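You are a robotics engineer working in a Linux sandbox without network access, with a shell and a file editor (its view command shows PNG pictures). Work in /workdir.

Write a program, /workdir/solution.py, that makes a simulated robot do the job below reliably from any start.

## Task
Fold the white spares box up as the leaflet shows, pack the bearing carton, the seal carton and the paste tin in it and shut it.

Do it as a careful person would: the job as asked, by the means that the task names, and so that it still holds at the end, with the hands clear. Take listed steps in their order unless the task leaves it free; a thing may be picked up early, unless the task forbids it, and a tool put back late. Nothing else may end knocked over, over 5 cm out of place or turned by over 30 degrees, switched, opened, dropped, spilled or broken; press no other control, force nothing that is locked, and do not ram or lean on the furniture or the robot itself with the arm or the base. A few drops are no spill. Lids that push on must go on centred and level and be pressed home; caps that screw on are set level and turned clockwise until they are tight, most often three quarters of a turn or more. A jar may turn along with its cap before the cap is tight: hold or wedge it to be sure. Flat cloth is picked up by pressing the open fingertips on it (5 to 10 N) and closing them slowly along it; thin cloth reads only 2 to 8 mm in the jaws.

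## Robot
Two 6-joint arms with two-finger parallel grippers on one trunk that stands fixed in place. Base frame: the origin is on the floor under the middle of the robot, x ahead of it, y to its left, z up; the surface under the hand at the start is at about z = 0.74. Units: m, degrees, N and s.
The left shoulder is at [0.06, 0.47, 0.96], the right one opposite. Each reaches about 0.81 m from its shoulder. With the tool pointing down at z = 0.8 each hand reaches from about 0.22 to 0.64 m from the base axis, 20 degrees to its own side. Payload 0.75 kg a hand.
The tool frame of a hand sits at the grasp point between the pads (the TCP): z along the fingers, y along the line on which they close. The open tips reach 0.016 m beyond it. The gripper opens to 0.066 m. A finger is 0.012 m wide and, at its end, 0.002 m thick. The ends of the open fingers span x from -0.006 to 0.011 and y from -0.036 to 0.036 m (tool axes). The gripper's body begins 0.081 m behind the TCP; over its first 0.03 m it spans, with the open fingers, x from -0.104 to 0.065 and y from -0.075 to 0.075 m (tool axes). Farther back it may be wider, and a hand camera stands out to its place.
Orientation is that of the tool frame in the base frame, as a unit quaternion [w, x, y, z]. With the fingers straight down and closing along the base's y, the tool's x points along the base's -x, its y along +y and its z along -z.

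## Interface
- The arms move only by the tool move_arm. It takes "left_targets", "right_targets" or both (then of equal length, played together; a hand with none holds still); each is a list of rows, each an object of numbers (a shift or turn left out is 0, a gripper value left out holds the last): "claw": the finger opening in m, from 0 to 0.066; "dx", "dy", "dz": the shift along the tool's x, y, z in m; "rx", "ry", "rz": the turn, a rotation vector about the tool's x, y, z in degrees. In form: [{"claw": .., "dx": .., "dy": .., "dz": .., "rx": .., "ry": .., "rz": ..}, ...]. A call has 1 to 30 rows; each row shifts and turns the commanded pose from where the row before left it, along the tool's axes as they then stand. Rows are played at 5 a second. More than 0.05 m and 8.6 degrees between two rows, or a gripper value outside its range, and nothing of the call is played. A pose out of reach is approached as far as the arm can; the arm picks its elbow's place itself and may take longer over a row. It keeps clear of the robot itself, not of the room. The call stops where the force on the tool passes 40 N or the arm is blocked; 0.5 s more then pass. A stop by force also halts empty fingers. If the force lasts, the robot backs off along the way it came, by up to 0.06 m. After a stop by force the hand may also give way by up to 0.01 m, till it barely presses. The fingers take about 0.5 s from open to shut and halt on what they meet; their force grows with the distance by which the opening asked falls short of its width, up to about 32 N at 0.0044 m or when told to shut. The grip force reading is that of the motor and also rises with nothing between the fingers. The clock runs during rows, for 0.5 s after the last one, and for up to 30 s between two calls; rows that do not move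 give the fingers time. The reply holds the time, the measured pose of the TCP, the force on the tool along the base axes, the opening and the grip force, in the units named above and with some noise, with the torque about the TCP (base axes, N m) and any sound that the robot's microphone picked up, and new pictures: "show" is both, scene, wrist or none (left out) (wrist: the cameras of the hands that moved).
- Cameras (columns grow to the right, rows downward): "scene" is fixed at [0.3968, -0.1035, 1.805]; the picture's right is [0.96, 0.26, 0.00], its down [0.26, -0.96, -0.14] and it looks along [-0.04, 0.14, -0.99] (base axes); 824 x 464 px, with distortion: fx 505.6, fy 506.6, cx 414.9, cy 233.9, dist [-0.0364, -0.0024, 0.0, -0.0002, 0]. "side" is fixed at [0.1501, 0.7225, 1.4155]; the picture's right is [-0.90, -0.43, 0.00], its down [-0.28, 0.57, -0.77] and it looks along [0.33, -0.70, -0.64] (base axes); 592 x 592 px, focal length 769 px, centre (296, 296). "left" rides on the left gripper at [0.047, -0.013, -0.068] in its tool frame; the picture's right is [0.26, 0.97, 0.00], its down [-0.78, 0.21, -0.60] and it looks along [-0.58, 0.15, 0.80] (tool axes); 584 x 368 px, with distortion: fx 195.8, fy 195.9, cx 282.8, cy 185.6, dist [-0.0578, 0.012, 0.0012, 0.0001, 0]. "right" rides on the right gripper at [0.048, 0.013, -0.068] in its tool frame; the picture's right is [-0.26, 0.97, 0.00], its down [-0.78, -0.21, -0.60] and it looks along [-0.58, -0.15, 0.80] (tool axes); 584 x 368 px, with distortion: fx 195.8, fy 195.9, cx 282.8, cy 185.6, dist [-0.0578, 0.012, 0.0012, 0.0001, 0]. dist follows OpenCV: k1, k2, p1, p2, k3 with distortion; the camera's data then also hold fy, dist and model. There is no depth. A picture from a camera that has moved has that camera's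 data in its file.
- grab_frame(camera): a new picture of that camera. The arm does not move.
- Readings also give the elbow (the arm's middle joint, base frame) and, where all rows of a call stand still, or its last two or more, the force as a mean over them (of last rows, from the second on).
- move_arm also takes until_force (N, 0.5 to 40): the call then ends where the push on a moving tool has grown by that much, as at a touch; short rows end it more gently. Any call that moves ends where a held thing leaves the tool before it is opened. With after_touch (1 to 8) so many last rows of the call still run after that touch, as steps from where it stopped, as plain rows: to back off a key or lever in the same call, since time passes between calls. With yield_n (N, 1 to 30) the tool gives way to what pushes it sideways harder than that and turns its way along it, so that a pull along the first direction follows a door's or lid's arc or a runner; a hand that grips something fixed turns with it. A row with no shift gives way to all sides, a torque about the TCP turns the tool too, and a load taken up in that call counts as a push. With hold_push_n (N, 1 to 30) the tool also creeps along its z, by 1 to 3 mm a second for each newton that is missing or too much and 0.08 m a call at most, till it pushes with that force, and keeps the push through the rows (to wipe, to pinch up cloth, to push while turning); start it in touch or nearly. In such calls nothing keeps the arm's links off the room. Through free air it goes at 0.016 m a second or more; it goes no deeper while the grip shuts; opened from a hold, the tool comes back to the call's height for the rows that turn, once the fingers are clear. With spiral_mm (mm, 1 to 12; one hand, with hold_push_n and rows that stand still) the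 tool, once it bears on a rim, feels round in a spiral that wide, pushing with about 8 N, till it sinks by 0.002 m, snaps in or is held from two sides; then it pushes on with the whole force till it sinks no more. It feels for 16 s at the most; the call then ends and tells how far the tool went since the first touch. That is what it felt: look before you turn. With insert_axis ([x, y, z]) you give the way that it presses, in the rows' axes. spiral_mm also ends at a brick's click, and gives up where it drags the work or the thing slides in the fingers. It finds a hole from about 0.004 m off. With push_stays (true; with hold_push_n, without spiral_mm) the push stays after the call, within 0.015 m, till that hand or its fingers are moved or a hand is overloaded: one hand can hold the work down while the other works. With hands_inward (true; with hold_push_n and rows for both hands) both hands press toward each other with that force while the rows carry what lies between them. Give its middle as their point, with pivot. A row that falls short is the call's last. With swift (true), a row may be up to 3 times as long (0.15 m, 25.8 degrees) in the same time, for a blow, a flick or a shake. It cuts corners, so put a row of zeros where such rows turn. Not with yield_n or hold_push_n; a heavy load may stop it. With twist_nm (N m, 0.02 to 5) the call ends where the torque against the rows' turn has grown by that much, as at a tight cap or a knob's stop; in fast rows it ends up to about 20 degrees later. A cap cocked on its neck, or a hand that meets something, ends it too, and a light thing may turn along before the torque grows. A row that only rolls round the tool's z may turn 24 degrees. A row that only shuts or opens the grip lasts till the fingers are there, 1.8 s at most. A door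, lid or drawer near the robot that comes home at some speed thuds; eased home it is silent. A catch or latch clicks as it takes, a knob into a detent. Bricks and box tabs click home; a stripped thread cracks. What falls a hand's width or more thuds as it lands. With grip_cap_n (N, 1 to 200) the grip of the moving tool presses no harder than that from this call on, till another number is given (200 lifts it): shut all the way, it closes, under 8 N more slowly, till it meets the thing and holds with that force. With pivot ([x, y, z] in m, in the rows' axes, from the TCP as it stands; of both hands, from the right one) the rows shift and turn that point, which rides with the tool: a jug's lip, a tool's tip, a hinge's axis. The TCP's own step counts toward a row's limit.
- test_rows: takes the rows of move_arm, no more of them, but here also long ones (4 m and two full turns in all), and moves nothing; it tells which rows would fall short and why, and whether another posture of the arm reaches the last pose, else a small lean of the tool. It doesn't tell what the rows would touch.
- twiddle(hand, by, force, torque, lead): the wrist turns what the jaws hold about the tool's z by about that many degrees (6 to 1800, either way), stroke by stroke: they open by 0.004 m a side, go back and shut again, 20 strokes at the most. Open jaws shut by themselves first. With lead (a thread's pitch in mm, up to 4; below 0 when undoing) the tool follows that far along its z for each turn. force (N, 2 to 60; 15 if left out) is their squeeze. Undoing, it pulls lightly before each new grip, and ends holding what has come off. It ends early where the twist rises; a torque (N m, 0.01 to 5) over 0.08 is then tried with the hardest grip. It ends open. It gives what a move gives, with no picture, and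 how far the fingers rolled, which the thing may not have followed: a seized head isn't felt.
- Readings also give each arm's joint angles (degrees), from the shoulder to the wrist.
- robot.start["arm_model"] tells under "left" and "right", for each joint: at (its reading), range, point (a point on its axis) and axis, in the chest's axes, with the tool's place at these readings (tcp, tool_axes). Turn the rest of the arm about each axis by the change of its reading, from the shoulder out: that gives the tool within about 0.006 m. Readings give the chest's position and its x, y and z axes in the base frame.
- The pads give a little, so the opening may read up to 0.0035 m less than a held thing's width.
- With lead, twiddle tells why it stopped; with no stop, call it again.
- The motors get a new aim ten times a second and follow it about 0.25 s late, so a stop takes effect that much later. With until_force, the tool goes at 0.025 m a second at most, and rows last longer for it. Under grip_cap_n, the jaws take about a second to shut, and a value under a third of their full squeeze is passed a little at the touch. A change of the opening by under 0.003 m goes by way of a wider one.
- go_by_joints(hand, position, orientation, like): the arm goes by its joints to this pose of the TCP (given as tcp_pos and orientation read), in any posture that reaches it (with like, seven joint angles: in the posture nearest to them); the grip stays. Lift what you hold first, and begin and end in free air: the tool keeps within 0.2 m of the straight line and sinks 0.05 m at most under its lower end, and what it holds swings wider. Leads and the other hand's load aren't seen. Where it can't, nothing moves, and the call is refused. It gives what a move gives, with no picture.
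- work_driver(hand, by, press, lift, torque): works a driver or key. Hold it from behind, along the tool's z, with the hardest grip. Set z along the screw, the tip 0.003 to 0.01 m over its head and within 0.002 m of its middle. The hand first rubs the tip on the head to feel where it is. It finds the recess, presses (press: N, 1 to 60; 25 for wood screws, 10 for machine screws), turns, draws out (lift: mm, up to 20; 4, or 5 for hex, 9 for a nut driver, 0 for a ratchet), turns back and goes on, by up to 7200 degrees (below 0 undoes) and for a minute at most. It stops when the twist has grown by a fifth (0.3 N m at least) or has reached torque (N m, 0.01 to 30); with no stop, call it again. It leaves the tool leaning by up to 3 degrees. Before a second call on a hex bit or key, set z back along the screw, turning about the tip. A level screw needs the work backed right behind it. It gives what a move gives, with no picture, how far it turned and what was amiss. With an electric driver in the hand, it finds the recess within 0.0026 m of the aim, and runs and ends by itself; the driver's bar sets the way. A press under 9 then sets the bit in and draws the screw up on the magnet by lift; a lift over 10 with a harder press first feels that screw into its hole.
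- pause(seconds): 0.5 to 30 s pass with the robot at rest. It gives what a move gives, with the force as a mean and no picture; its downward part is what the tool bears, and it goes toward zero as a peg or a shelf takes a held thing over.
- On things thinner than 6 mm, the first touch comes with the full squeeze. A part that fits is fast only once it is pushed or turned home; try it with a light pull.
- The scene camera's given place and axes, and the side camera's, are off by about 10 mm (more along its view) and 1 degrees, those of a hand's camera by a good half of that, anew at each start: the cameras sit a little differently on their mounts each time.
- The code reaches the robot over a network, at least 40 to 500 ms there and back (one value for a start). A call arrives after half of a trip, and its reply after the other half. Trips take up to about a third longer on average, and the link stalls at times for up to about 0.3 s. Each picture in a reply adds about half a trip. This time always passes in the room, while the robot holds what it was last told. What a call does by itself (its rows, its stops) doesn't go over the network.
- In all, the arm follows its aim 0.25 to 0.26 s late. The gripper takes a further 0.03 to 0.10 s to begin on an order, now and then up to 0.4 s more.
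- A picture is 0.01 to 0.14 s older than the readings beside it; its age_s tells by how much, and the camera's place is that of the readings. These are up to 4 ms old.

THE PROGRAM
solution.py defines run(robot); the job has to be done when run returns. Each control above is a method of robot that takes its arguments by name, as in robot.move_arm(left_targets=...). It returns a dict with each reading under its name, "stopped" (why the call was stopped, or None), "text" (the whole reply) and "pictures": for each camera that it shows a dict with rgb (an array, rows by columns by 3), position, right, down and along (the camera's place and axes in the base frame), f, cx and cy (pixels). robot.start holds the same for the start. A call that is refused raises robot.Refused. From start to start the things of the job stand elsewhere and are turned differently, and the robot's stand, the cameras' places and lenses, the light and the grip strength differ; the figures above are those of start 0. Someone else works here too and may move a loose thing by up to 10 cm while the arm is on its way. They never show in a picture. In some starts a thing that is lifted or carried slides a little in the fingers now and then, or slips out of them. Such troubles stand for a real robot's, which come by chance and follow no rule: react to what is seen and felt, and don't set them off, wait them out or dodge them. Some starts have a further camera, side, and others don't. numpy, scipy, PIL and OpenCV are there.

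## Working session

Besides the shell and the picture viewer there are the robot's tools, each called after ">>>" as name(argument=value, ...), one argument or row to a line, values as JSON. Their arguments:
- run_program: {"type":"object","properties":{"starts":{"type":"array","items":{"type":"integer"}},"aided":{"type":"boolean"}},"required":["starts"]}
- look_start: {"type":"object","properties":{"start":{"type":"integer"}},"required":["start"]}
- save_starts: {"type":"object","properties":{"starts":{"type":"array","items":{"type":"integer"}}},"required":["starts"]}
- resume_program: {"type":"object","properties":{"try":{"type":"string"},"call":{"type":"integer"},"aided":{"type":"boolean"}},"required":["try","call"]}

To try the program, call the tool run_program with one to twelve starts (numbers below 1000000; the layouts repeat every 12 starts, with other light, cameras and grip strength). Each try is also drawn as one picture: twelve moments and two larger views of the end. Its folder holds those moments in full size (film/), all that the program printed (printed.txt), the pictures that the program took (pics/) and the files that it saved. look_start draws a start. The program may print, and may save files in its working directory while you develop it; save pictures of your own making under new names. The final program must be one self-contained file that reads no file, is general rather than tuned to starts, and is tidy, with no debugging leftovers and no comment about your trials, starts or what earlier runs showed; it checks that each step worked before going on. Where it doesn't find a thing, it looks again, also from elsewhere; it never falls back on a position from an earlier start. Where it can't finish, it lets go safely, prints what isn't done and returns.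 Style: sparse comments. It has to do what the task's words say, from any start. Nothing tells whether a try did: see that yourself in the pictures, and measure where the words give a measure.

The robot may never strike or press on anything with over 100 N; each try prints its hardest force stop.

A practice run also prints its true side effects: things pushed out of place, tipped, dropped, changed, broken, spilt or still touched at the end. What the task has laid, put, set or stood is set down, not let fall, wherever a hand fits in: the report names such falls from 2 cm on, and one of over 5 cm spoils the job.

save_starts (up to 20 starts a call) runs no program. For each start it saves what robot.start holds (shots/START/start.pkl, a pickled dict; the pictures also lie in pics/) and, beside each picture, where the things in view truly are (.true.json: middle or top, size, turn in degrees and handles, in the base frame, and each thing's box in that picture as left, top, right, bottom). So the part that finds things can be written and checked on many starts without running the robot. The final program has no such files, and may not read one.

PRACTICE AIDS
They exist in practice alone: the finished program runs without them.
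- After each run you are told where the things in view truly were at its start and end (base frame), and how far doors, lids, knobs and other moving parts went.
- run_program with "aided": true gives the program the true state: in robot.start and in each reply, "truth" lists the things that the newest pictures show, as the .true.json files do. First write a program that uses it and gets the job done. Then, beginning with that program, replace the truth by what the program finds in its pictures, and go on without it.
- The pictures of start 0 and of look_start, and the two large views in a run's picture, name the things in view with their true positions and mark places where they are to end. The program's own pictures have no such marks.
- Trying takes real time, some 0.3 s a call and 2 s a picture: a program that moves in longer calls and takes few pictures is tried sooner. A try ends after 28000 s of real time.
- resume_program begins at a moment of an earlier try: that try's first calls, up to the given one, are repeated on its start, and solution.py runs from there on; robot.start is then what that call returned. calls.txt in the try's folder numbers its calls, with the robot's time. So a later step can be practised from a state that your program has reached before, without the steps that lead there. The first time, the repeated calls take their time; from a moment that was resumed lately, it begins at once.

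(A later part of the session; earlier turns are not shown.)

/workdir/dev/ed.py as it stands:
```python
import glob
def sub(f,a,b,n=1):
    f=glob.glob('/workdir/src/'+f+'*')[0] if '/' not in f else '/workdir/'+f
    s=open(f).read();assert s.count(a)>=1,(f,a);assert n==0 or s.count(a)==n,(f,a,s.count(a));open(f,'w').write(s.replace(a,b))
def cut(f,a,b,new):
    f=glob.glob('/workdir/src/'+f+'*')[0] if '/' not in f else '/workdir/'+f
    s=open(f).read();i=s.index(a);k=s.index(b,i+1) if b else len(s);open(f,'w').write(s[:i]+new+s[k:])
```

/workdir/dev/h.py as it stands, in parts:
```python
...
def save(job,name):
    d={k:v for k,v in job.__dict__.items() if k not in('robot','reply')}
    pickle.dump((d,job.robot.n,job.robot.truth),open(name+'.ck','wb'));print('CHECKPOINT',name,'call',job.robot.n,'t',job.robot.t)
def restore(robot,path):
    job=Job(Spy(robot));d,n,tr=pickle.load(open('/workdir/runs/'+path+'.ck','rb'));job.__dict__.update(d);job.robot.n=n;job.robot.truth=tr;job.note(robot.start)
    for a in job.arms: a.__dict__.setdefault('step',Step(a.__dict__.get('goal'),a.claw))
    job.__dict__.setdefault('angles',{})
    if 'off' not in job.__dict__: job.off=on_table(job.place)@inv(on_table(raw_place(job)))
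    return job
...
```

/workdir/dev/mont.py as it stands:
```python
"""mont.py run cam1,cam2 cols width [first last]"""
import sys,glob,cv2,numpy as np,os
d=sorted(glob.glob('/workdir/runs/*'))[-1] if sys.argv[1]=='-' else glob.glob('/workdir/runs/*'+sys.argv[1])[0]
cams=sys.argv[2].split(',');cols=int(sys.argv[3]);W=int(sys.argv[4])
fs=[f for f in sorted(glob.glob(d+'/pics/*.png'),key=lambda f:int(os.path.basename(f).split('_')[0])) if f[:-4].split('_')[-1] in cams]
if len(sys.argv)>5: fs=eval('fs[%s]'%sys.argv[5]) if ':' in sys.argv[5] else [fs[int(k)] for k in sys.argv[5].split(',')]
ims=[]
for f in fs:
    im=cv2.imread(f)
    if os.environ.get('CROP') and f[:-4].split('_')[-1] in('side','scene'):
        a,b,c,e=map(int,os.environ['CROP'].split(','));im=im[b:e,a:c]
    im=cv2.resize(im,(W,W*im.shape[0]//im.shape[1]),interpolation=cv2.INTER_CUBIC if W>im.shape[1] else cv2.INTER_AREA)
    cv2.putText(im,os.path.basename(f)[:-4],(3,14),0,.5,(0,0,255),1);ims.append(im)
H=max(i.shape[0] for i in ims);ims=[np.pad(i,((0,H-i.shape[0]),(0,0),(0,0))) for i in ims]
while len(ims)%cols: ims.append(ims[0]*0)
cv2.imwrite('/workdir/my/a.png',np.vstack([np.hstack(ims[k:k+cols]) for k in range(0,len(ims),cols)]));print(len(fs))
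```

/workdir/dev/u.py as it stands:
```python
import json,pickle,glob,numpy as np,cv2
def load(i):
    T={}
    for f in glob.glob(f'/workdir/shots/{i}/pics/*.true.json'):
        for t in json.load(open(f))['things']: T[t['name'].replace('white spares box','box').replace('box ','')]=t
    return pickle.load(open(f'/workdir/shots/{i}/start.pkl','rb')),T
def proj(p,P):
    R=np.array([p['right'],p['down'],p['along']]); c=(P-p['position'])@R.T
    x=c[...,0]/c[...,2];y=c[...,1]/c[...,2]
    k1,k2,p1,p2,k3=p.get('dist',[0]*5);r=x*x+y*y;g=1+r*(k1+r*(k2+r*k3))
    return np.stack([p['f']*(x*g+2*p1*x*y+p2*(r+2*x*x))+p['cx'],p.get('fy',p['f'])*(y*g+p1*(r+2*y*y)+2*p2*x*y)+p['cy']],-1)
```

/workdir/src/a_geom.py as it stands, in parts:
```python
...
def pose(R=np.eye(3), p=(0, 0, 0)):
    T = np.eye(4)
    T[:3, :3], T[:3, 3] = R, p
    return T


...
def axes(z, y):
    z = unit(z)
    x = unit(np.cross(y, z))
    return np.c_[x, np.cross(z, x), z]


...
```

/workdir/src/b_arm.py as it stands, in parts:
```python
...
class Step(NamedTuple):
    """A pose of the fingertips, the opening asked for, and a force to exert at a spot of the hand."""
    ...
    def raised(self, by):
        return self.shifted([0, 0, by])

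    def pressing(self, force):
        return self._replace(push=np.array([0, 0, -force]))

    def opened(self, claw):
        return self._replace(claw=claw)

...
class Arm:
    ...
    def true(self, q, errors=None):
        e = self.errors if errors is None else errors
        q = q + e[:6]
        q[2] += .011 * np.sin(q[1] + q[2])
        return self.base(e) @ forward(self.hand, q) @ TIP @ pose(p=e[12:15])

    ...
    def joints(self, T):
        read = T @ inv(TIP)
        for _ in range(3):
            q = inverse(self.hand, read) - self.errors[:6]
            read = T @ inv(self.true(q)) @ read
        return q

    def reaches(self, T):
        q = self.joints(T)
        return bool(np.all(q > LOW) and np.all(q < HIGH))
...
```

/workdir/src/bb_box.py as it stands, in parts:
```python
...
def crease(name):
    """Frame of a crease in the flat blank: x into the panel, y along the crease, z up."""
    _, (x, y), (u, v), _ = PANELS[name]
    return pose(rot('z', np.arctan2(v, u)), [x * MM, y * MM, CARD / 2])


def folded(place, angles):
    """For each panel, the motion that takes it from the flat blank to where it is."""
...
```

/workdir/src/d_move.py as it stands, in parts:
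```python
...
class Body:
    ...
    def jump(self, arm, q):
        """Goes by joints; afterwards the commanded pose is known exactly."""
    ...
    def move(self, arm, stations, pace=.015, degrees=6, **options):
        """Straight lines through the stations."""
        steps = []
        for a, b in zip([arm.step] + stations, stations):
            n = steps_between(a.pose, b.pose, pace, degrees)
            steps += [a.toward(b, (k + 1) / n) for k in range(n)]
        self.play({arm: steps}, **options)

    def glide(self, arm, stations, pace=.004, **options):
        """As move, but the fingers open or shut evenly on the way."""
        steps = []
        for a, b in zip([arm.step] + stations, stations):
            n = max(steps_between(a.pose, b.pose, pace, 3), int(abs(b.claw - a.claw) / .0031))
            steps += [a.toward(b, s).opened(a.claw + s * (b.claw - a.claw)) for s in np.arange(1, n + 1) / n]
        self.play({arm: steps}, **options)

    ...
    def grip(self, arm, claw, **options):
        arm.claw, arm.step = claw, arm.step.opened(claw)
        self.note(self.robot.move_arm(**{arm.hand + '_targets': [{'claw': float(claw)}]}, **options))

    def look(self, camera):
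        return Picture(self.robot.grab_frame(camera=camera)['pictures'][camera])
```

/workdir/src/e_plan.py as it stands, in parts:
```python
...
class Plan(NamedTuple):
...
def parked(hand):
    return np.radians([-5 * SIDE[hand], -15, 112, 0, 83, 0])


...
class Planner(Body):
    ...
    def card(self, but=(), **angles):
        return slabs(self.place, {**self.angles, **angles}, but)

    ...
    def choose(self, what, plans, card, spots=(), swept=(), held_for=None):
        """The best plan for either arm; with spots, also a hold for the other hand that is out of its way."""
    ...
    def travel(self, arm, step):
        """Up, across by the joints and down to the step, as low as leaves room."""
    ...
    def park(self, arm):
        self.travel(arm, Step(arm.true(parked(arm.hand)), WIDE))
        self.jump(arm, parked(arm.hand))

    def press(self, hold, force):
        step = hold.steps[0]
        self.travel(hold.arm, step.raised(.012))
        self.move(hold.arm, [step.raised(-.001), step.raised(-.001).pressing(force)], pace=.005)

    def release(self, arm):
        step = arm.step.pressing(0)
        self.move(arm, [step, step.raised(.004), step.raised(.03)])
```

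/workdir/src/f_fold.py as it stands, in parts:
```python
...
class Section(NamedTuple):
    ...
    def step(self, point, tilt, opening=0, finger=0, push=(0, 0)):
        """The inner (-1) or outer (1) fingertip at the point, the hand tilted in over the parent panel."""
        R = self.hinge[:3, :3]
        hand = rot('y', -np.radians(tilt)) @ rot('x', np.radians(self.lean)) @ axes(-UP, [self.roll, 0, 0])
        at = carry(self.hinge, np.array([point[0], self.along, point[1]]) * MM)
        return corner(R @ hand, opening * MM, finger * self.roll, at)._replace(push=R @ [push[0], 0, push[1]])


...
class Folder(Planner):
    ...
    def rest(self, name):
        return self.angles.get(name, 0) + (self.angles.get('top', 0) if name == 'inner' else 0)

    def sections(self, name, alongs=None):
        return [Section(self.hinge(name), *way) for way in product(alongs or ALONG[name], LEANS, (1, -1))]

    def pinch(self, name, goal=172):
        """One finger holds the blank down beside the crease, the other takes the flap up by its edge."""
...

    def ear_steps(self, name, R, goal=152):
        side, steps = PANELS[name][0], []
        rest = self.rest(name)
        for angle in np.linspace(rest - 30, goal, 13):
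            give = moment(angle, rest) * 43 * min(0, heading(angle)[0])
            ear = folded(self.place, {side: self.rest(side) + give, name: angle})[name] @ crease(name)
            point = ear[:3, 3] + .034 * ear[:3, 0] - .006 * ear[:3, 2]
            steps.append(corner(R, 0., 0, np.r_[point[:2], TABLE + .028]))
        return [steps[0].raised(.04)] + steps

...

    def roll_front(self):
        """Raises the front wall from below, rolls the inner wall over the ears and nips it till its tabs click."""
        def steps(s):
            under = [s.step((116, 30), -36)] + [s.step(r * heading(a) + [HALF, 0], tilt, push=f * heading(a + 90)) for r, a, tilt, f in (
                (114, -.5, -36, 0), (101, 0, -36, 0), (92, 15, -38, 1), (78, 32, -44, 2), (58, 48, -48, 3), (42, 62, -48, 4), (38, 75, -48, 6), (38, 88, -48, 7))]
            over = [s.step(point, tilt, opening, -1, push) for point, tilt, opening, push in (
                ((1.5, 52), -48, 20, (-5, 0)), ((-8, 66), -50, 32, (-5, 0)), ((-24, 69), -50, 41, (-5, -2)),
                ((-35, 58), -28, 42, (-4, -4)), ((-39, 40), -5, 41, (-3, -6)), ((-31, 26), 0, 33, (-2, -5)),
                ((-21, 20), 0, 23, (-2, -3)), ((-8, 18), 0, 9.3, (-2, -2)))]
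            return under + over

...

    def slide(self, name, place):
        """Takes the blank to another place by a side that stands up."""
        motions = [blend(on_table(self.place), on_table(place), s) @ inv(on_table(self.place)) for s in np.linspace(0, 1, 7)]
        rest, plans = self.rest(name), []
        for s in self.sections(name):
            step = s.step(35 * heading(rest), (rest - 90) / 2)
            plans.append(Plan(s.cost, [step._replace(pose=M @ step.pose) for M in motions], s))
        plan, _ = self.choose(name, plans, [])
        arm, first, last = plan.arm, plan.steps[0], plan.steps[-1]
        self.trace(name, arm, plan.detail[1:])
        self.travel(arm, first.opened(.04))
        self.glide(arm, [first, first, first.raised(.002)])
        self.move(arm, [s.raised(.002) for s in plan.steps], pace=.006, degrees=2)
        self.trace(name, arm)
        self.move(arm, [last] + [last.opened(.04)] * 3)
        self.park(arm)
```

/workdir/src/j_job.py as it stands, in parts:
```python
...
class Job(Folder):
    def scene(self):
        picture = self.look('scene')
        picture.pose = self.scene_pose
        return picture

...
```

View /workdir/my/a.png

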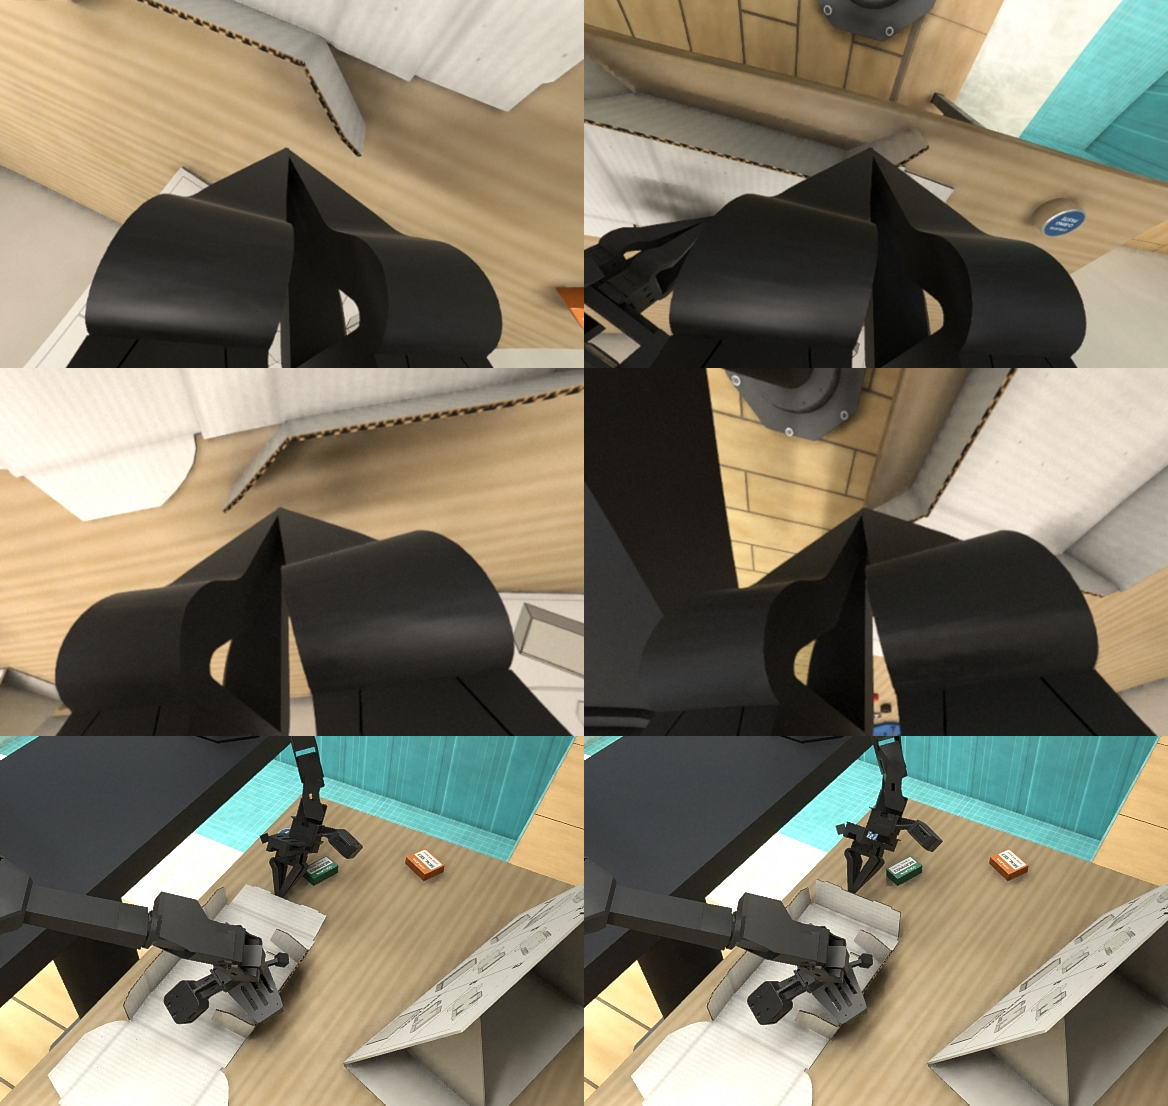

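```bash
cd /workdir; python3 - <<'E'
import json,glob
seen=set()
for f in glob.glob('shots/4/pics/*.true.json'):
    for t in json.load(open(f))['things']:
        if t['name'] not in seen and any(k in t['name'] for k in('lid','wall','tin')) or t['name']=='white spares box' and t['name'] not in seen:
            seen.add(t['name']);print({k:v for k,v in t.items() if k not in('box',)})
E
tail -5 runs/024_start4/calls.txt | cut -c1-300
```

```text
{'name': 'white spares box', 'centre': [0.407, -0.038, 0.741], 'size': [0.173, 0.163, 0.003], 'yaw': -168.0, 'tilt': 0, 'foot_top_z': [0.74, 0.743]}
{'name': 'paste tin', 'centre': [0.33, 0.27, 0.749], 'size': [0.044, 0.044, 0.019], 'yaw': -89.0, 'tilt': 0, 'foot_top_z': [0.74, 0.759]}
{'name': 'white spares box front wall', 'centre': [0.385, 0.067, 0.741], 'moves': 'turns', 'axis': [0.98, 0.2, 0.0], 'pivot': [0.391, 0.042, 0.741], 'now': -0.0, 'shut_open': [90.0, 0.0]}
{'name': 'white spares box wall top', 'centre': [0.379, 0.095, 0.741], 'moves': 'turns', 'axis': [0.98, 0.2, 0.0], 'pivot': [0.38, 0.092, 0.741], 'now': -0.0, 'shut_open': [90.0, 0.0]}
{'name': 'white spares box inner wall', 'centre': [0.374, 0.123, 0.741], 'handles': [[0.37, 0.14, 0.741]], 'moves': 'turns', 'axis': [0.98, 0.2, 0.0], 'pivot': [0.379, 0.099, 0.741], 'now': -0.0, 'shut_open': [90.0, 0.0]}
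{'name': 'white spares box back wall', 'centre': [0.429, -0.143, 0.741], 'moves': 'turns', 'axis': [-0.98, -0.2, 0.0], 'pivot': [0.424, -0.118, 0.741], 'now': -0.0, 'shut_open': [90.0, 0.0]}
{'name': 'white spares box right lid wing', 'centre': [0.351, -0.267, 0.741], 'handles': [[0.339, -0.281, 0.741]], 'moves': 'turns', 'axis': [-0.2, 0.98, 0.0], 'pivot': [0.37, -0.26, 0.741], 'now': 0.0, 'shut_open': [90.0, 0.0]}
353 702.5 s move_arm
354 703.3 s move_arm
355 707.4 s move_arm
356 708.3 s go_by_joints
357 708.4 s grab_frame
```

```bash
cd /workdir; PYTHONPATH=dev python3 - <<'E'
from ed import *
cut('f_','    def ear_steps','    def roll_front','''    def ear_steps(self, name, lean, roll, goal=165):
        side, steps = PANELS[name][0], []
        for angle in np.linspace(self.rest(name), goal, 13):
            ear = folded(self.place, {side: self.rest(side), name: angle})[name] @ crease(name)
            point = ear[:3, 3] + .047 * ear[:3, 0] + .007 * UP
            steps.append(Step(pose(lean @ axes(-UP, roll * ear[:3, 2]), point), 0.))
        return steps

    def fold_ear(self, name):
        """Grips an ear from above and turns it about its crease while the other hand holds the blank."""
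        leans = [(0, 0)] + list(product((-50, 50), (4, 8, 12)))
        plans = [Plan(3 * lean, self.ear_steps(name, aim(azimuth, lean, 0) @ aim(azimuth, 0, 0).T, roll), (azimuth, lean, roll))
                 for azimuth, lean in leans for roll in (1, -1)]
        end = -np.sign(PANELS[name][1][1])
        spots = [(x, end * y, .1 * y) for x in (-40, 0, 40) for y in (45, 110)]
        plan, hold = self.choose(name, plans, self.card(), spots)
        arm, steps = plan.arm, plan.steps
        self.trace(name, arm, plan.detail, hold.detail)
        self.press(hold, 14)
        self.travel(arm, steps[0].opened(.04))
        self.peek(arm)
        self.glide(arm, [steps[0]] * 3)
        for k in (1, 5, 9):
            self.move(arm, steps[k:k + 4])
            self.trace(name, arm)
        self.move(arm, steps[12:6:-1])
        self.glide(arm, [steps[7].opened(.035)] * 3)
        self.park(arm)
        self.release(hold.arm)
        self.park(hold.arm)

''')
E
cat > solution.py <<'E'
import sys; sys.path.insert(0,'/workdir/dev')
from h import *
def run(robot):
    j=restore(robot,'024_start4/sides')
    for h in j.arms: j.jump(h,parked(h.hand))
    j.locate()
    for name in ('front ear+','front ear-','back ear+','back ear-'):
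        j.fold_ear(name);j.locate()
    save(j,'ears')
    for k in range(3):
        if j.rest('inner')<6: j.pinch('inner');j.locate()
    save(j,'lip')
    j.roll_front();j.locate()
    save(j,'front')
E
N=30 python3 dev/dry.py | cut -c1-150; rm -f *.ck
```

```text
201 front ear+ left [-50  12  -1] [ -40 -110    8  -90    0]: 0 o0 e0,0,0 F0 | 0 o0 e0,0,0 F0 | 0 o0 e0,0,0 F0 | Traceback (most recent call last):
  File "/workdir/dev/dry.py", line 41, in <module>
    with contextlib.redirect_stdout(b): runpy.run_path('/workdir/solution.py')['run'](Fake(int(sys.argv[1]) if len(sys.argv)>1 else 4))
                                        ~~~~~~~~~~~~~~~~~~~~~~~~~~~~~~~~~~~~~~~~~~~~~^^^^^^^^^^^^^^^^^^^^^^^^^^^^^^^^^^^^^^^^^^^^^^^^^^
  File "/workdir/solution.py", line 8, in run
    j.fold_ear(name);j.locate()
    ~~~~~~~~~~^^^^^^
  File "/workdir/dev/dry.py", line 30, in g
    def g(j,*a): old(j,*a);f(j,*a)
                 ~~~^^^^^^
  File "/workdir/src/f_fold.py", line 167, in fold_ear
    plan, hold = self.choose(name, plans, self.card(), spots)
                 ~~~~~~~~~~~^^^^^^^^^^^^^^^^^^^^^^^^^^^^^^^^^
  File "/workdir/src/e_plan.py", line 89, in choose
    raise Failed(f'no arm can get at the {what}')
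h.Failed: no arm can get at the front ear-
```

```bash
cd /workdir; PYTHONPATH=dev python3 - <<'E'
from ed import *
sub('f_','def ear_steps(self, name, lean, roll, goal=165):','def ear_steps(self, name, lean, roll, goal):')
cut('f_','        plans = [Plan(3 * lean, self.ear_steps','        end = -np.sign','''        plans = [Plan(3 * lean - goal, self.ear_steps(name, aim(azimuth, lean, 0) @ aim(azimuth, 0, 0).T, roll, goal), (azimuth, lean, roll, goal))
                 for (azimuth, lean), roll, goal in product(leans, (1, -1), (165, min(164, self.rest(name) + 120)))]
''')
sub('f_','''        self.move(arm, steps[12:6:-1])
        self.glide(arm, [steps[7].opened(.035)] * 3)
''','''        goal = plan.detail[-1]
        back = round(12 * (.6 * (goal - 20) - self.rest(name)) / (goal - self.rest(name)))
        self.move(arm, steps[back:][::-1])
        self.glide(arm, [arm.step.opened(.035)] * 3)
''')
sub('./solution.py',"        j.fold_ear(name);j.locate()","        for k in range(2):\n            if j.rest(name)<70: j.fold_ear(name);j.locate()")
sub('./solution.py',"    save(j,'ears')","    save(j,'ears')\n    assert min(j.rest('front ear+'),j.rest('front ear-'))>65")
E
N=30 python3 dev/dry.py | cut -c1-150 | grep -v box; rm -f *.ck
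```

```text
201 front ear+ left [-50  12  -1 165] [ -40 -110    8  -90    0]: 0 o0 e0,0,0 F0 | 0 o0 e0,0,0 F0 | 0 o0 e0,0,0 F0 | 
220 front ear- left [ 0  0  1 82] [ 40 -45   8  30  90]: 0 o0 e0,0,0 F0 | 0 o0 e0,0,0 F0 | 0 o0 e0,0,0 F0 | 
239 back ear+ right [  0   0   1 165] [  0 110   8 -60  90]: 0 o0 e0,0,0 F0 | 0 o0 e0,0,0 F0 | 0 o0 e0,0,0 F0 | 
260 back ear- right [ 0  0 -1 82] [  0 110   8 -90   0]: 0 o0 e0,0,0 F0 | 0 o0 e0,0,0 F0 | 0 o0 e0,0,0 F0 | CHECKPOINT ears call 279 t 145.00000000000

279 inner left [ 12 -10  -1] 8 [33 56 41]: -0 o51 e-13,9,-20 F0 | -0 o51 e-12,3,-18 F0 | -0 o51 e-11,0,-19 F0 | -0 o51 e-10,-2,-20 F0 | -0 o51 e-9,-4,
295 inner left [ 12 -10  -1] 11 [33 57 49]: -0 o57 e-13,9,-20 F0 | -0 o57 e-12,3,-19 F0 | -0 o57 e-11,1,-19 F0 | -0 o57 e-10,-2,-20 F0 | -0 o54 e-9,-4

311 front left [15  0  1] [ 25   0  22  60 135]: 








CHECKPOINT front call 343 t 234.19999999999524
```

>>> resume_program(
  try="024_start4",
  call=199,
  aided=true,
)

```text
start 4: the program ran to its end; ended at 764 s after 175 calls; force stops 0; side effects: none; picture: runs/025_start4/film.png
truly, at the start (base frame, m): white spares box middle [0.407, -0.038, 0.741], turned -168.0 degrees; bearing carton middle [0.426, 0.224, 0.749], turned -112.0 degrees; white spares box inside top [0.408, -0.04, 0.743], turned -168.0 degrees; seal carton middle [0.584, 0.336, 0.749], turned 152.0 degrees; paste tin middle [0.33, 0.27, 0.749], turned -89.0 degrees; white spares box right side middle [0.297, -0.061, 0.741], turned to 0.0 degrees (shut 90.0, open 0.0); white spares box right front ear middle [0.276, 0.044, 0.741], turned to -0.0 degrees (shut 90.0, open 0.0); white spares box front wall middle [0.385, 0.067, 0.741], turned to -0.0 degrees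 (shut 90.0, open 0.0); white spares box right back ear middle [0.319, -0.165, 0.741], turned to 0.0 degrees (shut 90.0, open 0.0); white spares box wall top middle [0.379, 0.095, 0.741], turned to -0.0 degrees (shut 90.0, open 0.0); white spares box inner wall middle [0.374, 0.123, 0.741], turned to -0.0 degrees (shut 90.0, open 0.0); white spares box back wall middle [0.429, -0.143, 0.741], turned to -0.0 degrees (shut 90.0, open 0.0); white spares box left side middle [0.517, -0.015, 0.741], turned to 0.0 degrees (shut 90.0, open 0.0); white spares box left front ear middle [0.495, 0.09, 0.741], turned to -0.0 degrees (shut 90.0, open 0.0); white spares box right lid wing middle [0.351, -0.267, 0.741], turned to 0.0 degrees (shut 90.0, open 0.0); white spares box left back ear middle [0.539, -0.119, 0.741], turned to 0.0 degrees (shut 90.0, open 0.0)
truly, at the end (base frame, m): white spares box middle [0.39, -0.047, 0.742], turned 176.0 degrees; bearing carton middle [0.426, 0.224, 0.749], turned -112.0 degrees; white spares box inside top [0.39, -0.049, 0.743], turned 176.0 degrees; seal carton middle [0.584, 0.336, 0.749], turned 152.0 degrees; paste tin middle [0.33, 0.27, 0.749], turned -89.0 degrees; white spares box lid flap middle [0.366, -0.353, 0.742], turned to 0.2 degrees (shut 90.0, open 0.0); push cap middle [0.4, -0.555, 0.746], turned -90.0 degrees; bumper roller middle [0.355, -0.63, 0.749], turned -90.0 degrees; push cap middle [0.49, -0.555, 0.746], turned -90.0 degrees; axle nut middle [0.445, -0.615, 0.747], turned -90.0 degrees; white spares box lid middle [0.373, -0.256, 0.741], turned to 0.0 degrees (shut 90.0, open 0.0); white spares box right lid wing middle [0.272, -0.251, 0.742], turned to 0.1 degrees (shut 90.0, open 0.0); white spares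 box left lid wing middle [0.475, -0.267, 0.742], turned to 0.1 degrees (shut 90.0, open 0.0); axle spacer middle [0.355, -0.705, 0.744], turned -90.0 degrees; sealed bearing middle [0.445, -0.69, 0.744], turned -90.0 degrees; drive wheel middle [0.56, -0.65, 0.761], turned -90.0 degrees
truly, parts that move: white spares box right side turns from 90 (shut) to 0 (open) degrees: 0 at the start, 0 to 161.1 on the way, 87.1 at the end; white spares box right front ear turns from 90 (shut) to 0 (open) degrees: -0 at the start, -78.1 to 164.2 on the way, 89.1 at the end; white spares box front wall turns from 90 (shut) to 0 (open) degrees: -0 at the start, -0.2 to 92.1 on the way, 85 at the end; white spares box right back ear turns from 90 (shut) to 0 (open) degrees: 0 at the start, -78 to 162.5 on the way, 84.9 at the end; white spares box wall top turns from 90 (shut) to 0 (open) degrees: -0 at the start, -0.1 to 44.8 on the way, 33.4 at the end; white spares box inner wall turns from 90 (shut) to 0 (open) degrees: -0 at the start, -0.1 to 115.9 on the way, 97.6 at the end; white spares box back wall turns from 90 (shut) to 0 (open) degrees: -0 at the start, -1.2 to 2.3 on the way, -0 at the end; white spares box left side turns from 90 (shut) to 0 (open) degrees: 0 at the start, 0 to 161.1 on the way, 87.1 at the end
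```

```bash
cd /workdir; dev/l | grep . | cut -c1-330
```

```text
== /workdir/runs/025_start4
-> shift [ 0.2 -0.2  0.3] 202  box 393,-52,1 -3 t0 Sn?=87.0 Sf?=85.8 Efn?=-37.9 Eff?=-37.7 Ebn=-37.9 Ebf?=-37.7
202 front ear+ left [-50  12  -1 165] [ -40 -110    8  -90    0]: 29 o2 e-2,-2,-3 F18 | 96 o4 e1,1,0 F15 | 163 o3 e-6,-2,-2 F19 | -> shift [-2.  1.  0.] 222  box 391,-51,1 -3 t0 Sn?=86.8 Sf?=86.4 Efn?=-37.9 Eff?=79.5 Ebn=-37.9 Ebf?=-37.7
222 front ear- left [ 0  0  1 82] [ 40 -45   8  30  90]: 1 o2 e0,0,-2 F10 | 40 o2 e1,0,-2 F12 | 80 o2 e1,0,-1 F12 | -> shift [-1. -1.  0.] 242  box 390,-52,1 -3 t0 Sn?=85.9 Sf?=86.4 Efn?=39.2 Eff?=79.5 Ebn=-37.8 Ebf?=-37.7
242 front ear- left [  0   0  -1 165] [  40 -110    8   30   90]: 78 o2 e2,0,0 F10 | 120 o2 e2,-1,-1 F8 | 164 o2 e1,-2,-2 F26 | -> shift [-0.  1.  0.] 262  box 390,-51,1 -3 t0 Sn?=87.1 Sf?=86.4 Efn?=85.7 Eff?=79.5 Ebn=-37.8 Ebf?=-37.6
262 back ear+ right [  0   0   1 165] [  0 110   8 -60  90]: 29 o2 e0,2,-1 F11 | 96 o2 e1,-1,-1 F12 | 162 o2 e-1,-3,-1 F22 | -> shift [-0.2  0.2 -0.3] 284  box 390,-51,2 -3 t0 Sn?=87.1 Sf?=86.9 Efn?=85.7 Eff?=79.5 Ebn=-37.8 Ebf=80.0
284 back ear- right [ 0  0 -1 82] [  0 110   8  30   0]: 2 o2 e1,0,0 F9 | 42 o2 e1,0,0 F6 | 81 o2 e1,0,-1 F10 | -> shift [-1.  1.  0.] 304  box 389,-50,2 -3 t0 Sn?=87.7 Sf?=86.8 Efn?=85.7 Eff?=79.5 Ebn=39.8 Ebf=80.0
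304 back ear- right [  0   0   1 165] [ 40 110  22 -30 -90]: 81 o2 e0,0,0 F11 | 123 o2 e0,-1,-1 F12 | 162 o2 e3,-1,-1 F10 | -> shift [-0.8  0.5  0.4] 324  box 388,-49,2 -3 t0 Sn?=87.9 Sf?=86.8 Efn?=85.6 Eff?=79.5 Ebn=85.4 Ebf?=80.0
CHECKPOINT ears call 324 t 667.2
324 inner left [ 12 -10  -1] 8 [33 56 42]: 1 o59 e-2,3,0 F27 | 10 o59 e-1,1,0 F27 | 20 o57 e0,0,0 F28 | 28 o54 e2,-1,-1 F30 | 36 o51 e3,-2,-1 F25 | -> shift [ 0.9 -7.  -1.2] 341  box 389,-56,2 -4 t0 Sn?=86.6 Sf?=86.8 Efn?=85.9 Eff?=79.5 Ebn=85.2 Ebf?=80.0 I?=5.1
CHECKPOINT lip call 341 t 708.7
341 front left [15  0  1] [ 25   0  22  60 135]: 
349  box 388,-57,1 -4 t0 Sn=86.6 Sf=86.7 Efn=85.7 Eff=79.5 Ebn=85.2 Ebf=80.0 I=5.1 |  err [ 1.3  1.8 -0. ] op 0.0 g 15 F [-6.  6.  6.]
351  box 389,-58,1 -4 t0 Sn=86.6 Sf=86.7 Efn=85.7 Eff=79.5 Ebn=85.2 Ebf=80.0 F=12.9 T=15.3 I=41.9 |  err [3.5 0.7 5.2] op 0.0 g 15 F [-3.  6. -4.]
353  box 389,-58,1 -4 t0 Sn=86.2 Sf=82.7 Efn=87.6 Eff=86.7 Ebn=85.2 Ebf=80.0 F=74.2 T=5.2 I=20.1 |  err [ 1.6 -6.7 16.5] op 0.0 g 15 F [-10.  12.  14.]
355  box 388,-58,1 -4 t0 Sn=85.7 Sf=82.5 Efn=106.9 Eff=97.6 Ebn=85.2 Ebf=80.0 F=91.2 T=4.5 I=19.8 |  err [ 0.7 -4.9 11.5] op 0.0 g 16 F [-10.  16.  11.]
357  box 388,-60,1 -4 t0 Sn=85.2 Sf=82.1 Efn=97.8 Eff=93.9 Ebn=85.2 Ebf=80.0 F=90.9 T=6.8 I=20.0 |  err [-1.9  0.4 -2.5] op 31.5 g 0 F [ 4.  0. -6.]
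359  box 388,-60,1 -4 t0 Sn=84.6 Sf=81.8 Efn=118.1 Eff=104.3 Ebn=85.2 Ebf=80.0 F=92.1 T=39.1 I=43.7 |  err [ 0.2 -1.2  0.6] op 41.2 g 0 F [-7. 11.  6.]
365  box 387,-63,1 -4 t0 Sn=84.6 Sf=83.9 Efn=92.6 Eff=92.6 Ebn=85.1 Ebf=80.0 F=90.6 T=37.6 I=92.7 |  err [-0.4 -7.5  8.2] op 33.6 g 1 F [-8. 10. 10.]
367  box 387,-59,1 -4 t0 Sn=85.7 Sf=85.7 Efn=89.5 Eff=89.5 Ebn=85.1 Ebf=80.0 F=89.2 T=40.8 I=110.6 |  err [-0.5 -9.4 10.6] op 21.4 g 17 F [  6. -12.   4.]
369  box 388,-59,1 -4 t0 Sn=86.6 Sf=86.5 Efn=89.6 Eff=89.6 Ebn=85.1 Ebf=80.0 F=89.5 T=44.8 I=115.9 |  err [-0.  -7.5 10.5] op 16.8 g 21 F [  6. -10.   2.]
-> shift [ 0.7  9.  -0.3] 374  box 390,-47,2 -4 t0 Sn?=87.1 Sf?=87.1 Efn?=89.1 Eff?=89.1 Ebn?=84.9 Ebf?=80.0 F?=85.0 T?=33.4 I?=97.6
CHECKPOINT front call 374 t 764.1
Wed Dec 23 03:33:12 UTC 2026
```

```bash
cd /workdir; CROP=170,190,370,370 python3 dev/mont.py - side 3 400 3: ; python3 - <<'E'
import cv2,glob,numpy as np
a=cv2.imread('/workdir/my/a.png');f=sorted(glob.glob('/workdir/runs/025_start4/film/*'))[-1];b=cv2.imread(f);print(b.shape)
s=cv2.imread(sorted(glob.glob('/workdir/runs/025_start4/pics/*scene.png'))[-1]);print(s.shape)
b=cv2.resize(b,(600,600*b.shape[0]//b.shape[1]));s=cv2.resize(s[100:100+b.shape[0]//2,250:550],None,fx=2,fy=2)
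cv2.imwrite('/workdir/my/a.png',np.vstack([a,np.hstack([b[:len(s)],s])]))
E
```

```text
6
(400, 640, 3)
(464, 824, 3)
```

View /workdir/my/a.png

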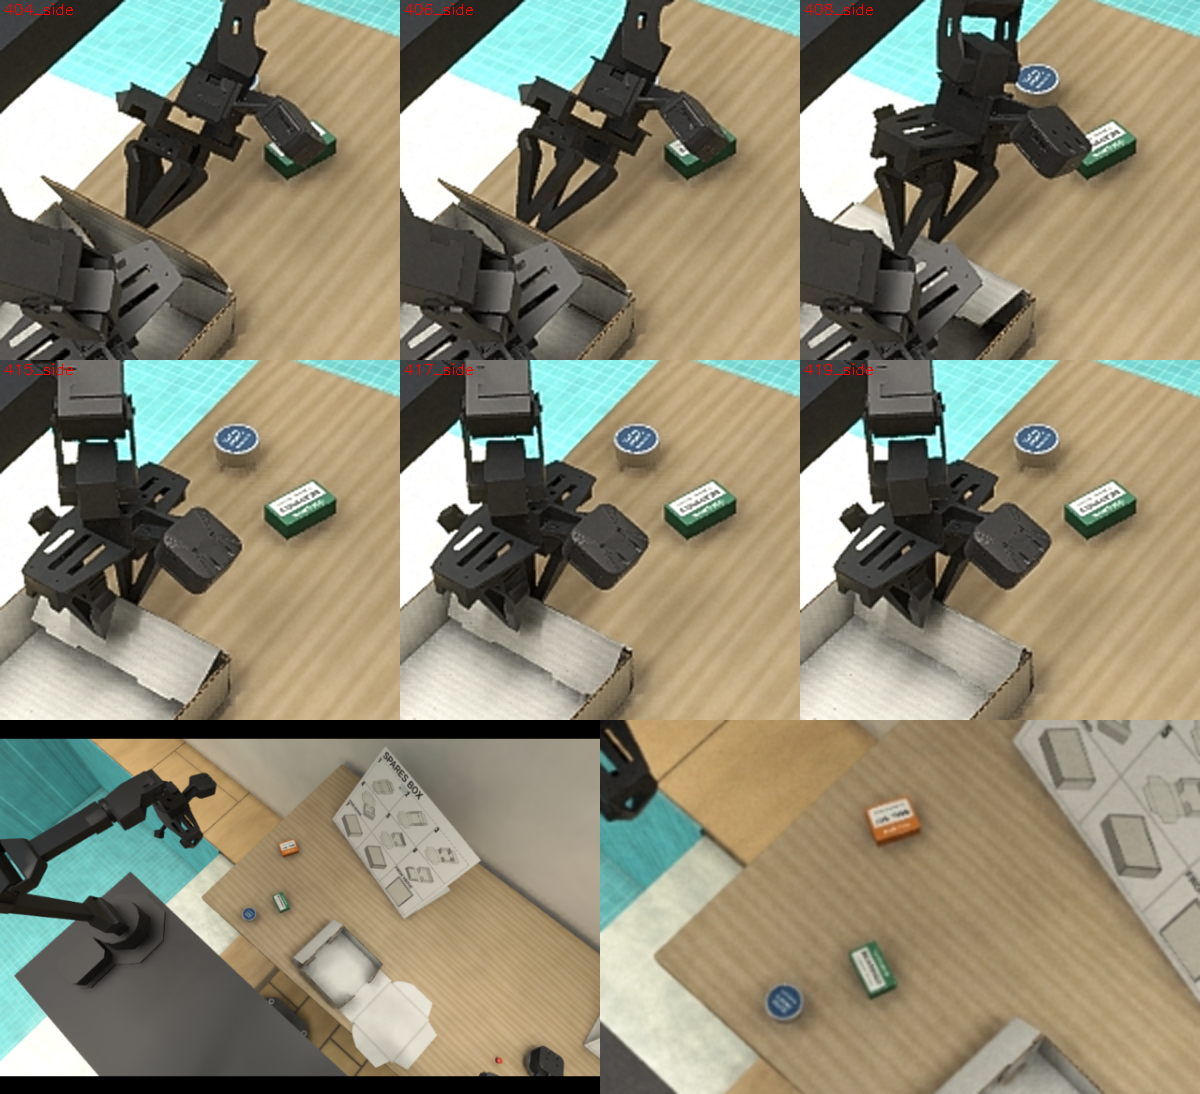

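```bash
cd /workdir
PYTHONPATH=dev python3 - <<'E'
from ed import *
sub('f_','    def slide(','''    def nip_front(self):
        """Squeezes the rolled-over inner wall against the front wall, low down, till its tabs click."""
        def steps(s):
            return [s.step((2.5, z), 0, opening, 1, (0, -force)) for z, opening, force in (
                (62, 56, 0), (24, 56, 0), (22, 42, 2), (14, 34, 4), (9, 26, 4), (7, 18, 3), (7, 8, 3))]

        plan, _ = self.choose('front wall', [Plan(s.cost, steps(s), s) for s in self.sections('front', (-15, 0, 15))], [])
        arm = plan.arm
        self.trace('front', arm, plan.detail[1:])
        self.travel(arm, plan.steps[0])
        self.peek(arm)
        for k in (1, 3, 5):
            self.glide(arm, plan.steps[k:k + 2])
            self.trace('front', arm, full=True)
        self.grip(arm, 0)
        self.trace('front', arm, full=True)
        self.move(arm, [arm.step.pressing(0).opened(.03)] * 3 + [arm.step.pressing(0).opened(.03).raised(.06)])
        self.park(arm)

    def slide(''')
E
cat > solution.py <<'E'
import sys; sys.path.insert(0,'/workdir/dev')
from h import *
def run(robot):
    j=restore(robot,'025_start4/front')
    for h in j.arms: j.jump(h,parked(h.hand))
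    j.locate()
    j.nip_front();j.locate()
    save(j,'tray')
    for name in ('wing+','wing-','tuck'):
        for k in range(6):
            if j.rest(name)<80: j.pinch(name);j.locate()
    save(j,'flaps')
E
N=3 python3 dev/dry.py | cut -c1-150 | grep -v box; rm -f *.ck
```

```text
628 tuck right [ 0  0 -1] 44 [ 40   7 172]: 0 o55 e-12,-5,-10 F0 | 0 o52 e-6,2,-9 F0 | 0 o52 e-5,4,-10 F0 | 0 o49 e-4,6,-12 F0 | 0 o45 e-3,7,-14 F0 | 
643 tuck right [ 0  0 -1] 44 [ 40   7 172]: 0 o55 e-12,-5,-10 F0 | 0 o52 e-6,2,-9 F0 | 0 o52 e-5,4,-10 F0 | 0 o49 e-4,6,-12 F0 | 0 o45 e-3,7,-14 F0 | 
```

>>> resume_program(
  try="025_start4",
  call=374,
  aided=true,
)

```text
start 4: the program crashed; ended at 779 s after 9 calls; force stops 1, the hardest at 41 N; side effects: spares box inner is still touched; picture: runs/026_start4/film.png
truly, at the start (base frame, m): white spares box middle [0.407, -0.038, 0.741], turned -168.0 degrees; bearing carton middle [0.426, 0.224, 0.749], turned -112.0 degrees; white spares box inside top [0.408, -0.04, 0.743], turned -168.0 degrees; seal carton middle [0.584, 0.336, 0.749], turned 152.0 degrees; paste tin middle [0.33, 0.27, 0.749], turned -89.0 degrees; white spares box right side middle [0.297, -0.061, 0.741], turned to 0.0 degrees (shut 90.0, open 0.0); white spares box right front ear middle [0.276, 0.044, 0.741], turned to -0.0 degrees (shut 90.0, open 0.0); white spares box front wall middle [0.385, 0.067, 0.741], turned to -0.0 degrees (shut 90.0, open 0.0); white spares box right back ear middle [0.319, -0.165, 0.741], turned to 0.0 degrees (shut 90.0, open 0.0); white spares box wall top middle [0.379, 0.095, 0.741], turned to -0.0 degrees (shut 90.0, open 0.0); white spares box inner wall middle [0.374, 0.123,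 0.741], turned to -0.0 degrees (shut 90.0, open 0.0); white spares box back wall middle [0.429, -0.143, 0.741], turned to -0.0 degrees (shut 90.0, open 0.0); white spares box left side middle [0.517, -0.015, 0.741], turned to 0.0 degrees (shut 90.0, open 0.0); white spares box left front ear middle [0.495, 0.09, 0.741], turned to -0.0 degrees (shut 90.0, open 0.0); white spares box right lid wing middle [0.351, -0.267, 0.741], turned to 0.0 degrees (shut 90.0, open 0.0); white spares box left back ear middle [0.539, -0.119, 0.741], turned to 0.0 degrees (shut 90.0, open 0.0)
truly, at the end (base frame, m): white spares box middle [0.394, -0.059, 0.741], turned 175.0 degrees; bearing carton middle [0.426, 0.224, 0.749], turned -112.0 degrees; white spares box inside top [0.394, -0.061, 0.743], turned 175.0 degrees; seal carton middle [0.584, 0.336, 0.749], turned 152.0 degrees; paste tin middle [0.33, 0.27, 0.749], turned -89.0 degrees; white spares box inner wall middle [0.402, 0.033, 0.79], turned to 91.9 degrees (shut 90.0, open 0.0); white spares box wall top middle [0.404, 0.057, 0.783], turned to 31.2 degrees (shut 90.0, open 0.0); white spares box front wall middle [0.403, 0.039, 0.761], turned to 47.9 degrees (shut 90.0, open 0.0); white spares box left front ear middle [0.458, 0.012, 0.767], turned to 92.9 degrees (shut 90.0, open 0.0); white spares box right front ear middle [0.344, 0.023, 0.767], turned to 91.6 degrees (shut 90.0, open 0.0); white spares box left side middle [0.48, -0.067, 0.767], turned to 90.3 degrees (shut 90.0, open 0.0); white spares box right side middle [0.308, -0.052, 0.767], turned to 90.5 degrees (shut 90.0, open 0.0); white spares box right back ear middle [0.33, -0.135, 0.767], turned to 84.8 degrees (shut 90.0, open 0.0); white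 spares box left back ear middle [0.445, -0.147, 0.767], turned to 80.0 degrees (shut 90.0, open 0.0); white spares box back wall middle [0.385, -0.166, 0.742], turned to 0.0 degrees (shut 90.0, open 0.0); white spares box lid middle [0.376, -0.268, 0.742], turned to -0.0 degrees (shut 90.0, open 0.0)
truly, parts that move: white spares box right side turns from 90 (shut) to 0 (open) degrees: 0 at the start, 0 to 90.5 on the way, 90.5 at the end; white spares box right front ear turns from 90 (shut) to 0 (open) degrees: -0 at the start, -37.9 to 164.2 on the way, 91.6 at the end; white spares box front wall turns from 90 (shut) to 0 (open) degrees: -0 at the start, -0.2 to 92.1 on the way, 47.9 at the end; white spares box right back ear turns from 90 (shut) to 0 (open) degrees: 0 at the start, -37.9 to 162.5 on the way, 84.8 at the end; white spares box wall top turns from 90 (shut) to 0 (open) degrees: -0 at the start, -0.1 to 44.8 on the way, 31.2 at the end; white spares box inner wall turns from 90 (shut) to 0 (open) degrees: -0 at the start, -0.1 to 115.9 on the way, 91.9 at the end; white spares box back wall turns from 90 (shut) to 0 (open) degrees: -0 at the start, -1.2 to 2.3 on the way, 0 at the end; white spares box left side turns from 90 (shut) to 0 (open) degrees: 0 at the start, 0 to 93.2 on the way, 90.3 at the end
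Traceback (most recent call last):
  File "solution.py", line 7, in run
    j.nip_front();j.locate()
    ~~~~~~~~~~~^^
  File "/workdir/src/f_fold.py", line 228, in nip_front
    self.glide(arm, plan.steps[k:k + 2])
    ~~~~~~~~~~^^^^^^^^^^^^^^^^^^^^^^^^^^
  File "/workdir/src/d_move.py", line 65, in glide
    self.play({arm: steps}, **options)
    ~~~~~~~~~^^^^^^^^^^^^^^^^^^^^^^^^^
  File "/workdir/src/d_move.py", line 49, in play
    raise Failed('an arm was stopped: ' + self.reply['stopped'])
h.Failed: an arm was stopped: stopped in row 5 (left hand): the force on the tool passed its limit at 41 N (the readings are from after the stop); the commanded pose is now the measured one
```

```bash
cd /workdir; dev/l | grep . | sed -E 's/ (Sn|Sf|E..)\??=[0-9.]+//g' | cut -c1-330
```

```text
== /workdir/runs/026_start4
-> shift [0.4 0.4 0.4] 377  box 390,-47,2 -4 t0 F?=85.0 T?=33.4 I?=97.6
377 front left [0 0 1]: 
382  box 393,-56,1 -5 t0 F=48.0 T=31.1 I=92.1 |  err [  4.5 -12.3  29.3] op 42.3 g 0 F [  5. -12.  25.]
   [383] stopped in row 5 (left hand): the force on the tool passed its limit at 41 N (the readings are from after the stop); the commanded pose is now the measured one
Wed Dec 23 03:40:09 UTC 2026
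```

```bash
cd /workdir; PYTHONPATH=dev python3 - <<'E'
from ed import *
cut('f_','    def nip_front','    def slide(','')
sub('f_','''((-39, 40), -5, 41, (-3, -6)), ((-31, 26), 0, 33, (-2, -5)),
                ((-21, 20), 0, 23, (-2, -3)), ((-8, 18), 0, 9.3, (-2, -2)))]''','''((-39, 40), -5, 41, (-3, -8)), ((-35, 24), 0, 37, (0, -10)),
                ((-26, 11), 0, 28, (0, -10)), ((-8, 8), 0, 9.3, (0, -6)))]''')
sub('f_','''        self.grip(arm, 0)
        self.trace('front', arm, full=True)
''','''        for _ in range(3):
            self.grip(arm, 0)
            self.trace('front', arm, full=True)
            if arm.opening < .0095:
                break
            self.move(arm, [arm.step.opened(arm.opening + .005)] * 3)
''')
E
cat > solution.py <<'E'
import sys; sys.path.insert(0,'/workdir/dev')
from h import *
def run(robot):
    j=restore(robot,'025_start4/lip')
    for h in j.arms: j.jump(h,parked(h.hand))
    j.locate()
    j.roll_front();j.look('side');j.locate()
    save(j,'tray')
    assert j.rest('inner')>170
    for name in ('wing+','wing-','tuck'):
        for k in range(6):
            if j.rest(name)<80: j.pinch(name);j.locate()
    save(j,'flaps')
E
```

```text
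(no output)
```

>>> resume_program(
  try="025_start4",
  call=341,
  aided=true,
)

```text
start 4: the program crashed; ended at 774 s after 43 calls; force stops 0; side effects: none; picture: runs/027_start4/film.png
truly, at the start (base frame, m): white spares box middle [0.407, -0.038, 0.741], turned -168.0 degrees; bearing carton middle [0.426, 0.224, 0.749], turned -112.0 degrees; white spares box inside top [0.408, -0.04, 0.743], turned -168.0 degrees; seal carton middle [0.584, 0.336, 0.749], turned 152.0 degrees; paste tin middle [0.33, 0.27, 0.749], turned -89.0 degrees; white spares box right side middle [0.297, -0.061, 0.741], turned to 0.0 degrees (shut 90.0, open 0.0); white spares box right front ear middle [0.276, 0.044, 0.741], turned to -0.0 degrees (shut 90.0, open 0.0); white spares box front wall middle [0.385, 0.067, 0.741], turned to -0.0 degrees (shut 90.0, open 0.0); white spares box right back ear middle [0.319, -0.165, 0.741], turned to 0.0 degrees (shut 90.0, open 0.0); white spares box wall top middle [0.379, 0.095, 0.741], turned to -0.0 degrees (shut 90.0, open 0.0); white spares box inner wall middle [0.374, 0.123, 0.741], turned to -0.0 degrees (shut 90.0, open 0.0); white spares box back wall middle [0.429, -0.143, 0.741], turned to -0.0 degrees (shut 90.0, open 0.0); white spares box left side middle [0.517, -0.015, 0.741], turned to 0.0 degrees (shut 90.0, open 0.0); white spares box left front ear middle [0.495, 0.09, 0.741], turned to -0.0 degrees (shut 90.0, open 0.0); white spares box right lid wing middle [0.351, -0.267, 0.741], turned to 0.0 degrees (shut 90.0, open 0.0); white spares box left back ear middle [0.539, -0.119, 0.741], turned to 0.0 degrees (shut 90.0, open 0.0)
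truly, at the end (base frame, m): white spares box middle [0.389, -0.074, 0.742], turned 177.0 degrees; bearing carton middle [0.426, 0.224, 0.749], turned -112.0 degrees; white spares box inside top [0.389, -0.076, 0.743], turned 177.0 degrees; seal carton middle [0.584, 0.336, 0.749], turned 152.0 degrees; paste tin middle [0.33, 0.27, 0.749], turned -89.0 degrees; white spares box lid flap middle [0.371, -0.38, 0.742], turned to 0.0 degrees (shut 90.0, open 0.0); push cap middle [0.4, -0.555, 0.746], turned -90.0 degrees; white spares box lid middle [0.376, -0.283, 0.741], turned to 0.0 degrees (shut 90.0, open 0.0); bumper roller middle [0.355, -0.63, 0.749], turned -90.0 degrees; white spares box right lid wing middle [0.275, -0.28, 0.742], turned to 0.1 degrees (shut 90.0, open 0.0); push cap middle [0.49, -0.555, 0.746], turned -90.0 degrees; axle nut middle [0.445, -0.615, 0.747], turned -90.0 degrees; white spares box left lid wing middle [0.478, -0.292, 0.742], turned to 0.1 degrees (shut 90.0, open 0.0); axle spacer middle [0.355, -0.705, 0.744], turned -90.0 degrees; sealed bearing middle [0.445, -0.69, 0.744], turned -90.0 degrees; white spares box right back ear middle [0.323, -0.151, 0.77], turned to 84.6 degrees (shut 90.0, open 0.0)
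truly, parts that move: white spares box right side turns from 90 (shut) to 0 (open) degrees: 0 at the start, 0 to 89.6 on the way, 84.2 at the end; white spares box right front ear turns from 90 (shut) to 0 (open) degrees: -0 at the start, -37.9 to 164.2 on the way, 85.5 at the end; white spares box front wall turns from 90 (shut) to 0 (open) degrees: -0 at the start, -0.2 to 92 on the way, 52.2 at the end; white spares box right back ear turns from 90 (shut) to 0 (open) degrees: 0 at the start, -37.9 to 162.5 on the way, 84.6 at the end; white spares box wall top turns from 90 (shut) to 0 (open) degrees: -0 at the start, -0.1 to 40.2 on the way, 17.2 at the end; white spares box inner wall turns from 90 (shut) to 0 (open) degrees: -0 at the start, -0.1 to 46.1 on the way, 34.6 at the end; white spares box back wall turns from 90 (shut) to 0 (open) degrees: -0 at the start, -1.2 to 1 on the way, -0 at the end; white spares box left side turns from 90 (shut) to 0 (open) degrees: 0 at the start, 0 to 93.2 on the way, 84.4 at the end
Traceback (most recent call last):
  File "solution.py", line 9, in run
    assert j.rest('inner')>170
           ^^^^^^^^^^^^^^^^^^^
AssertionError
```

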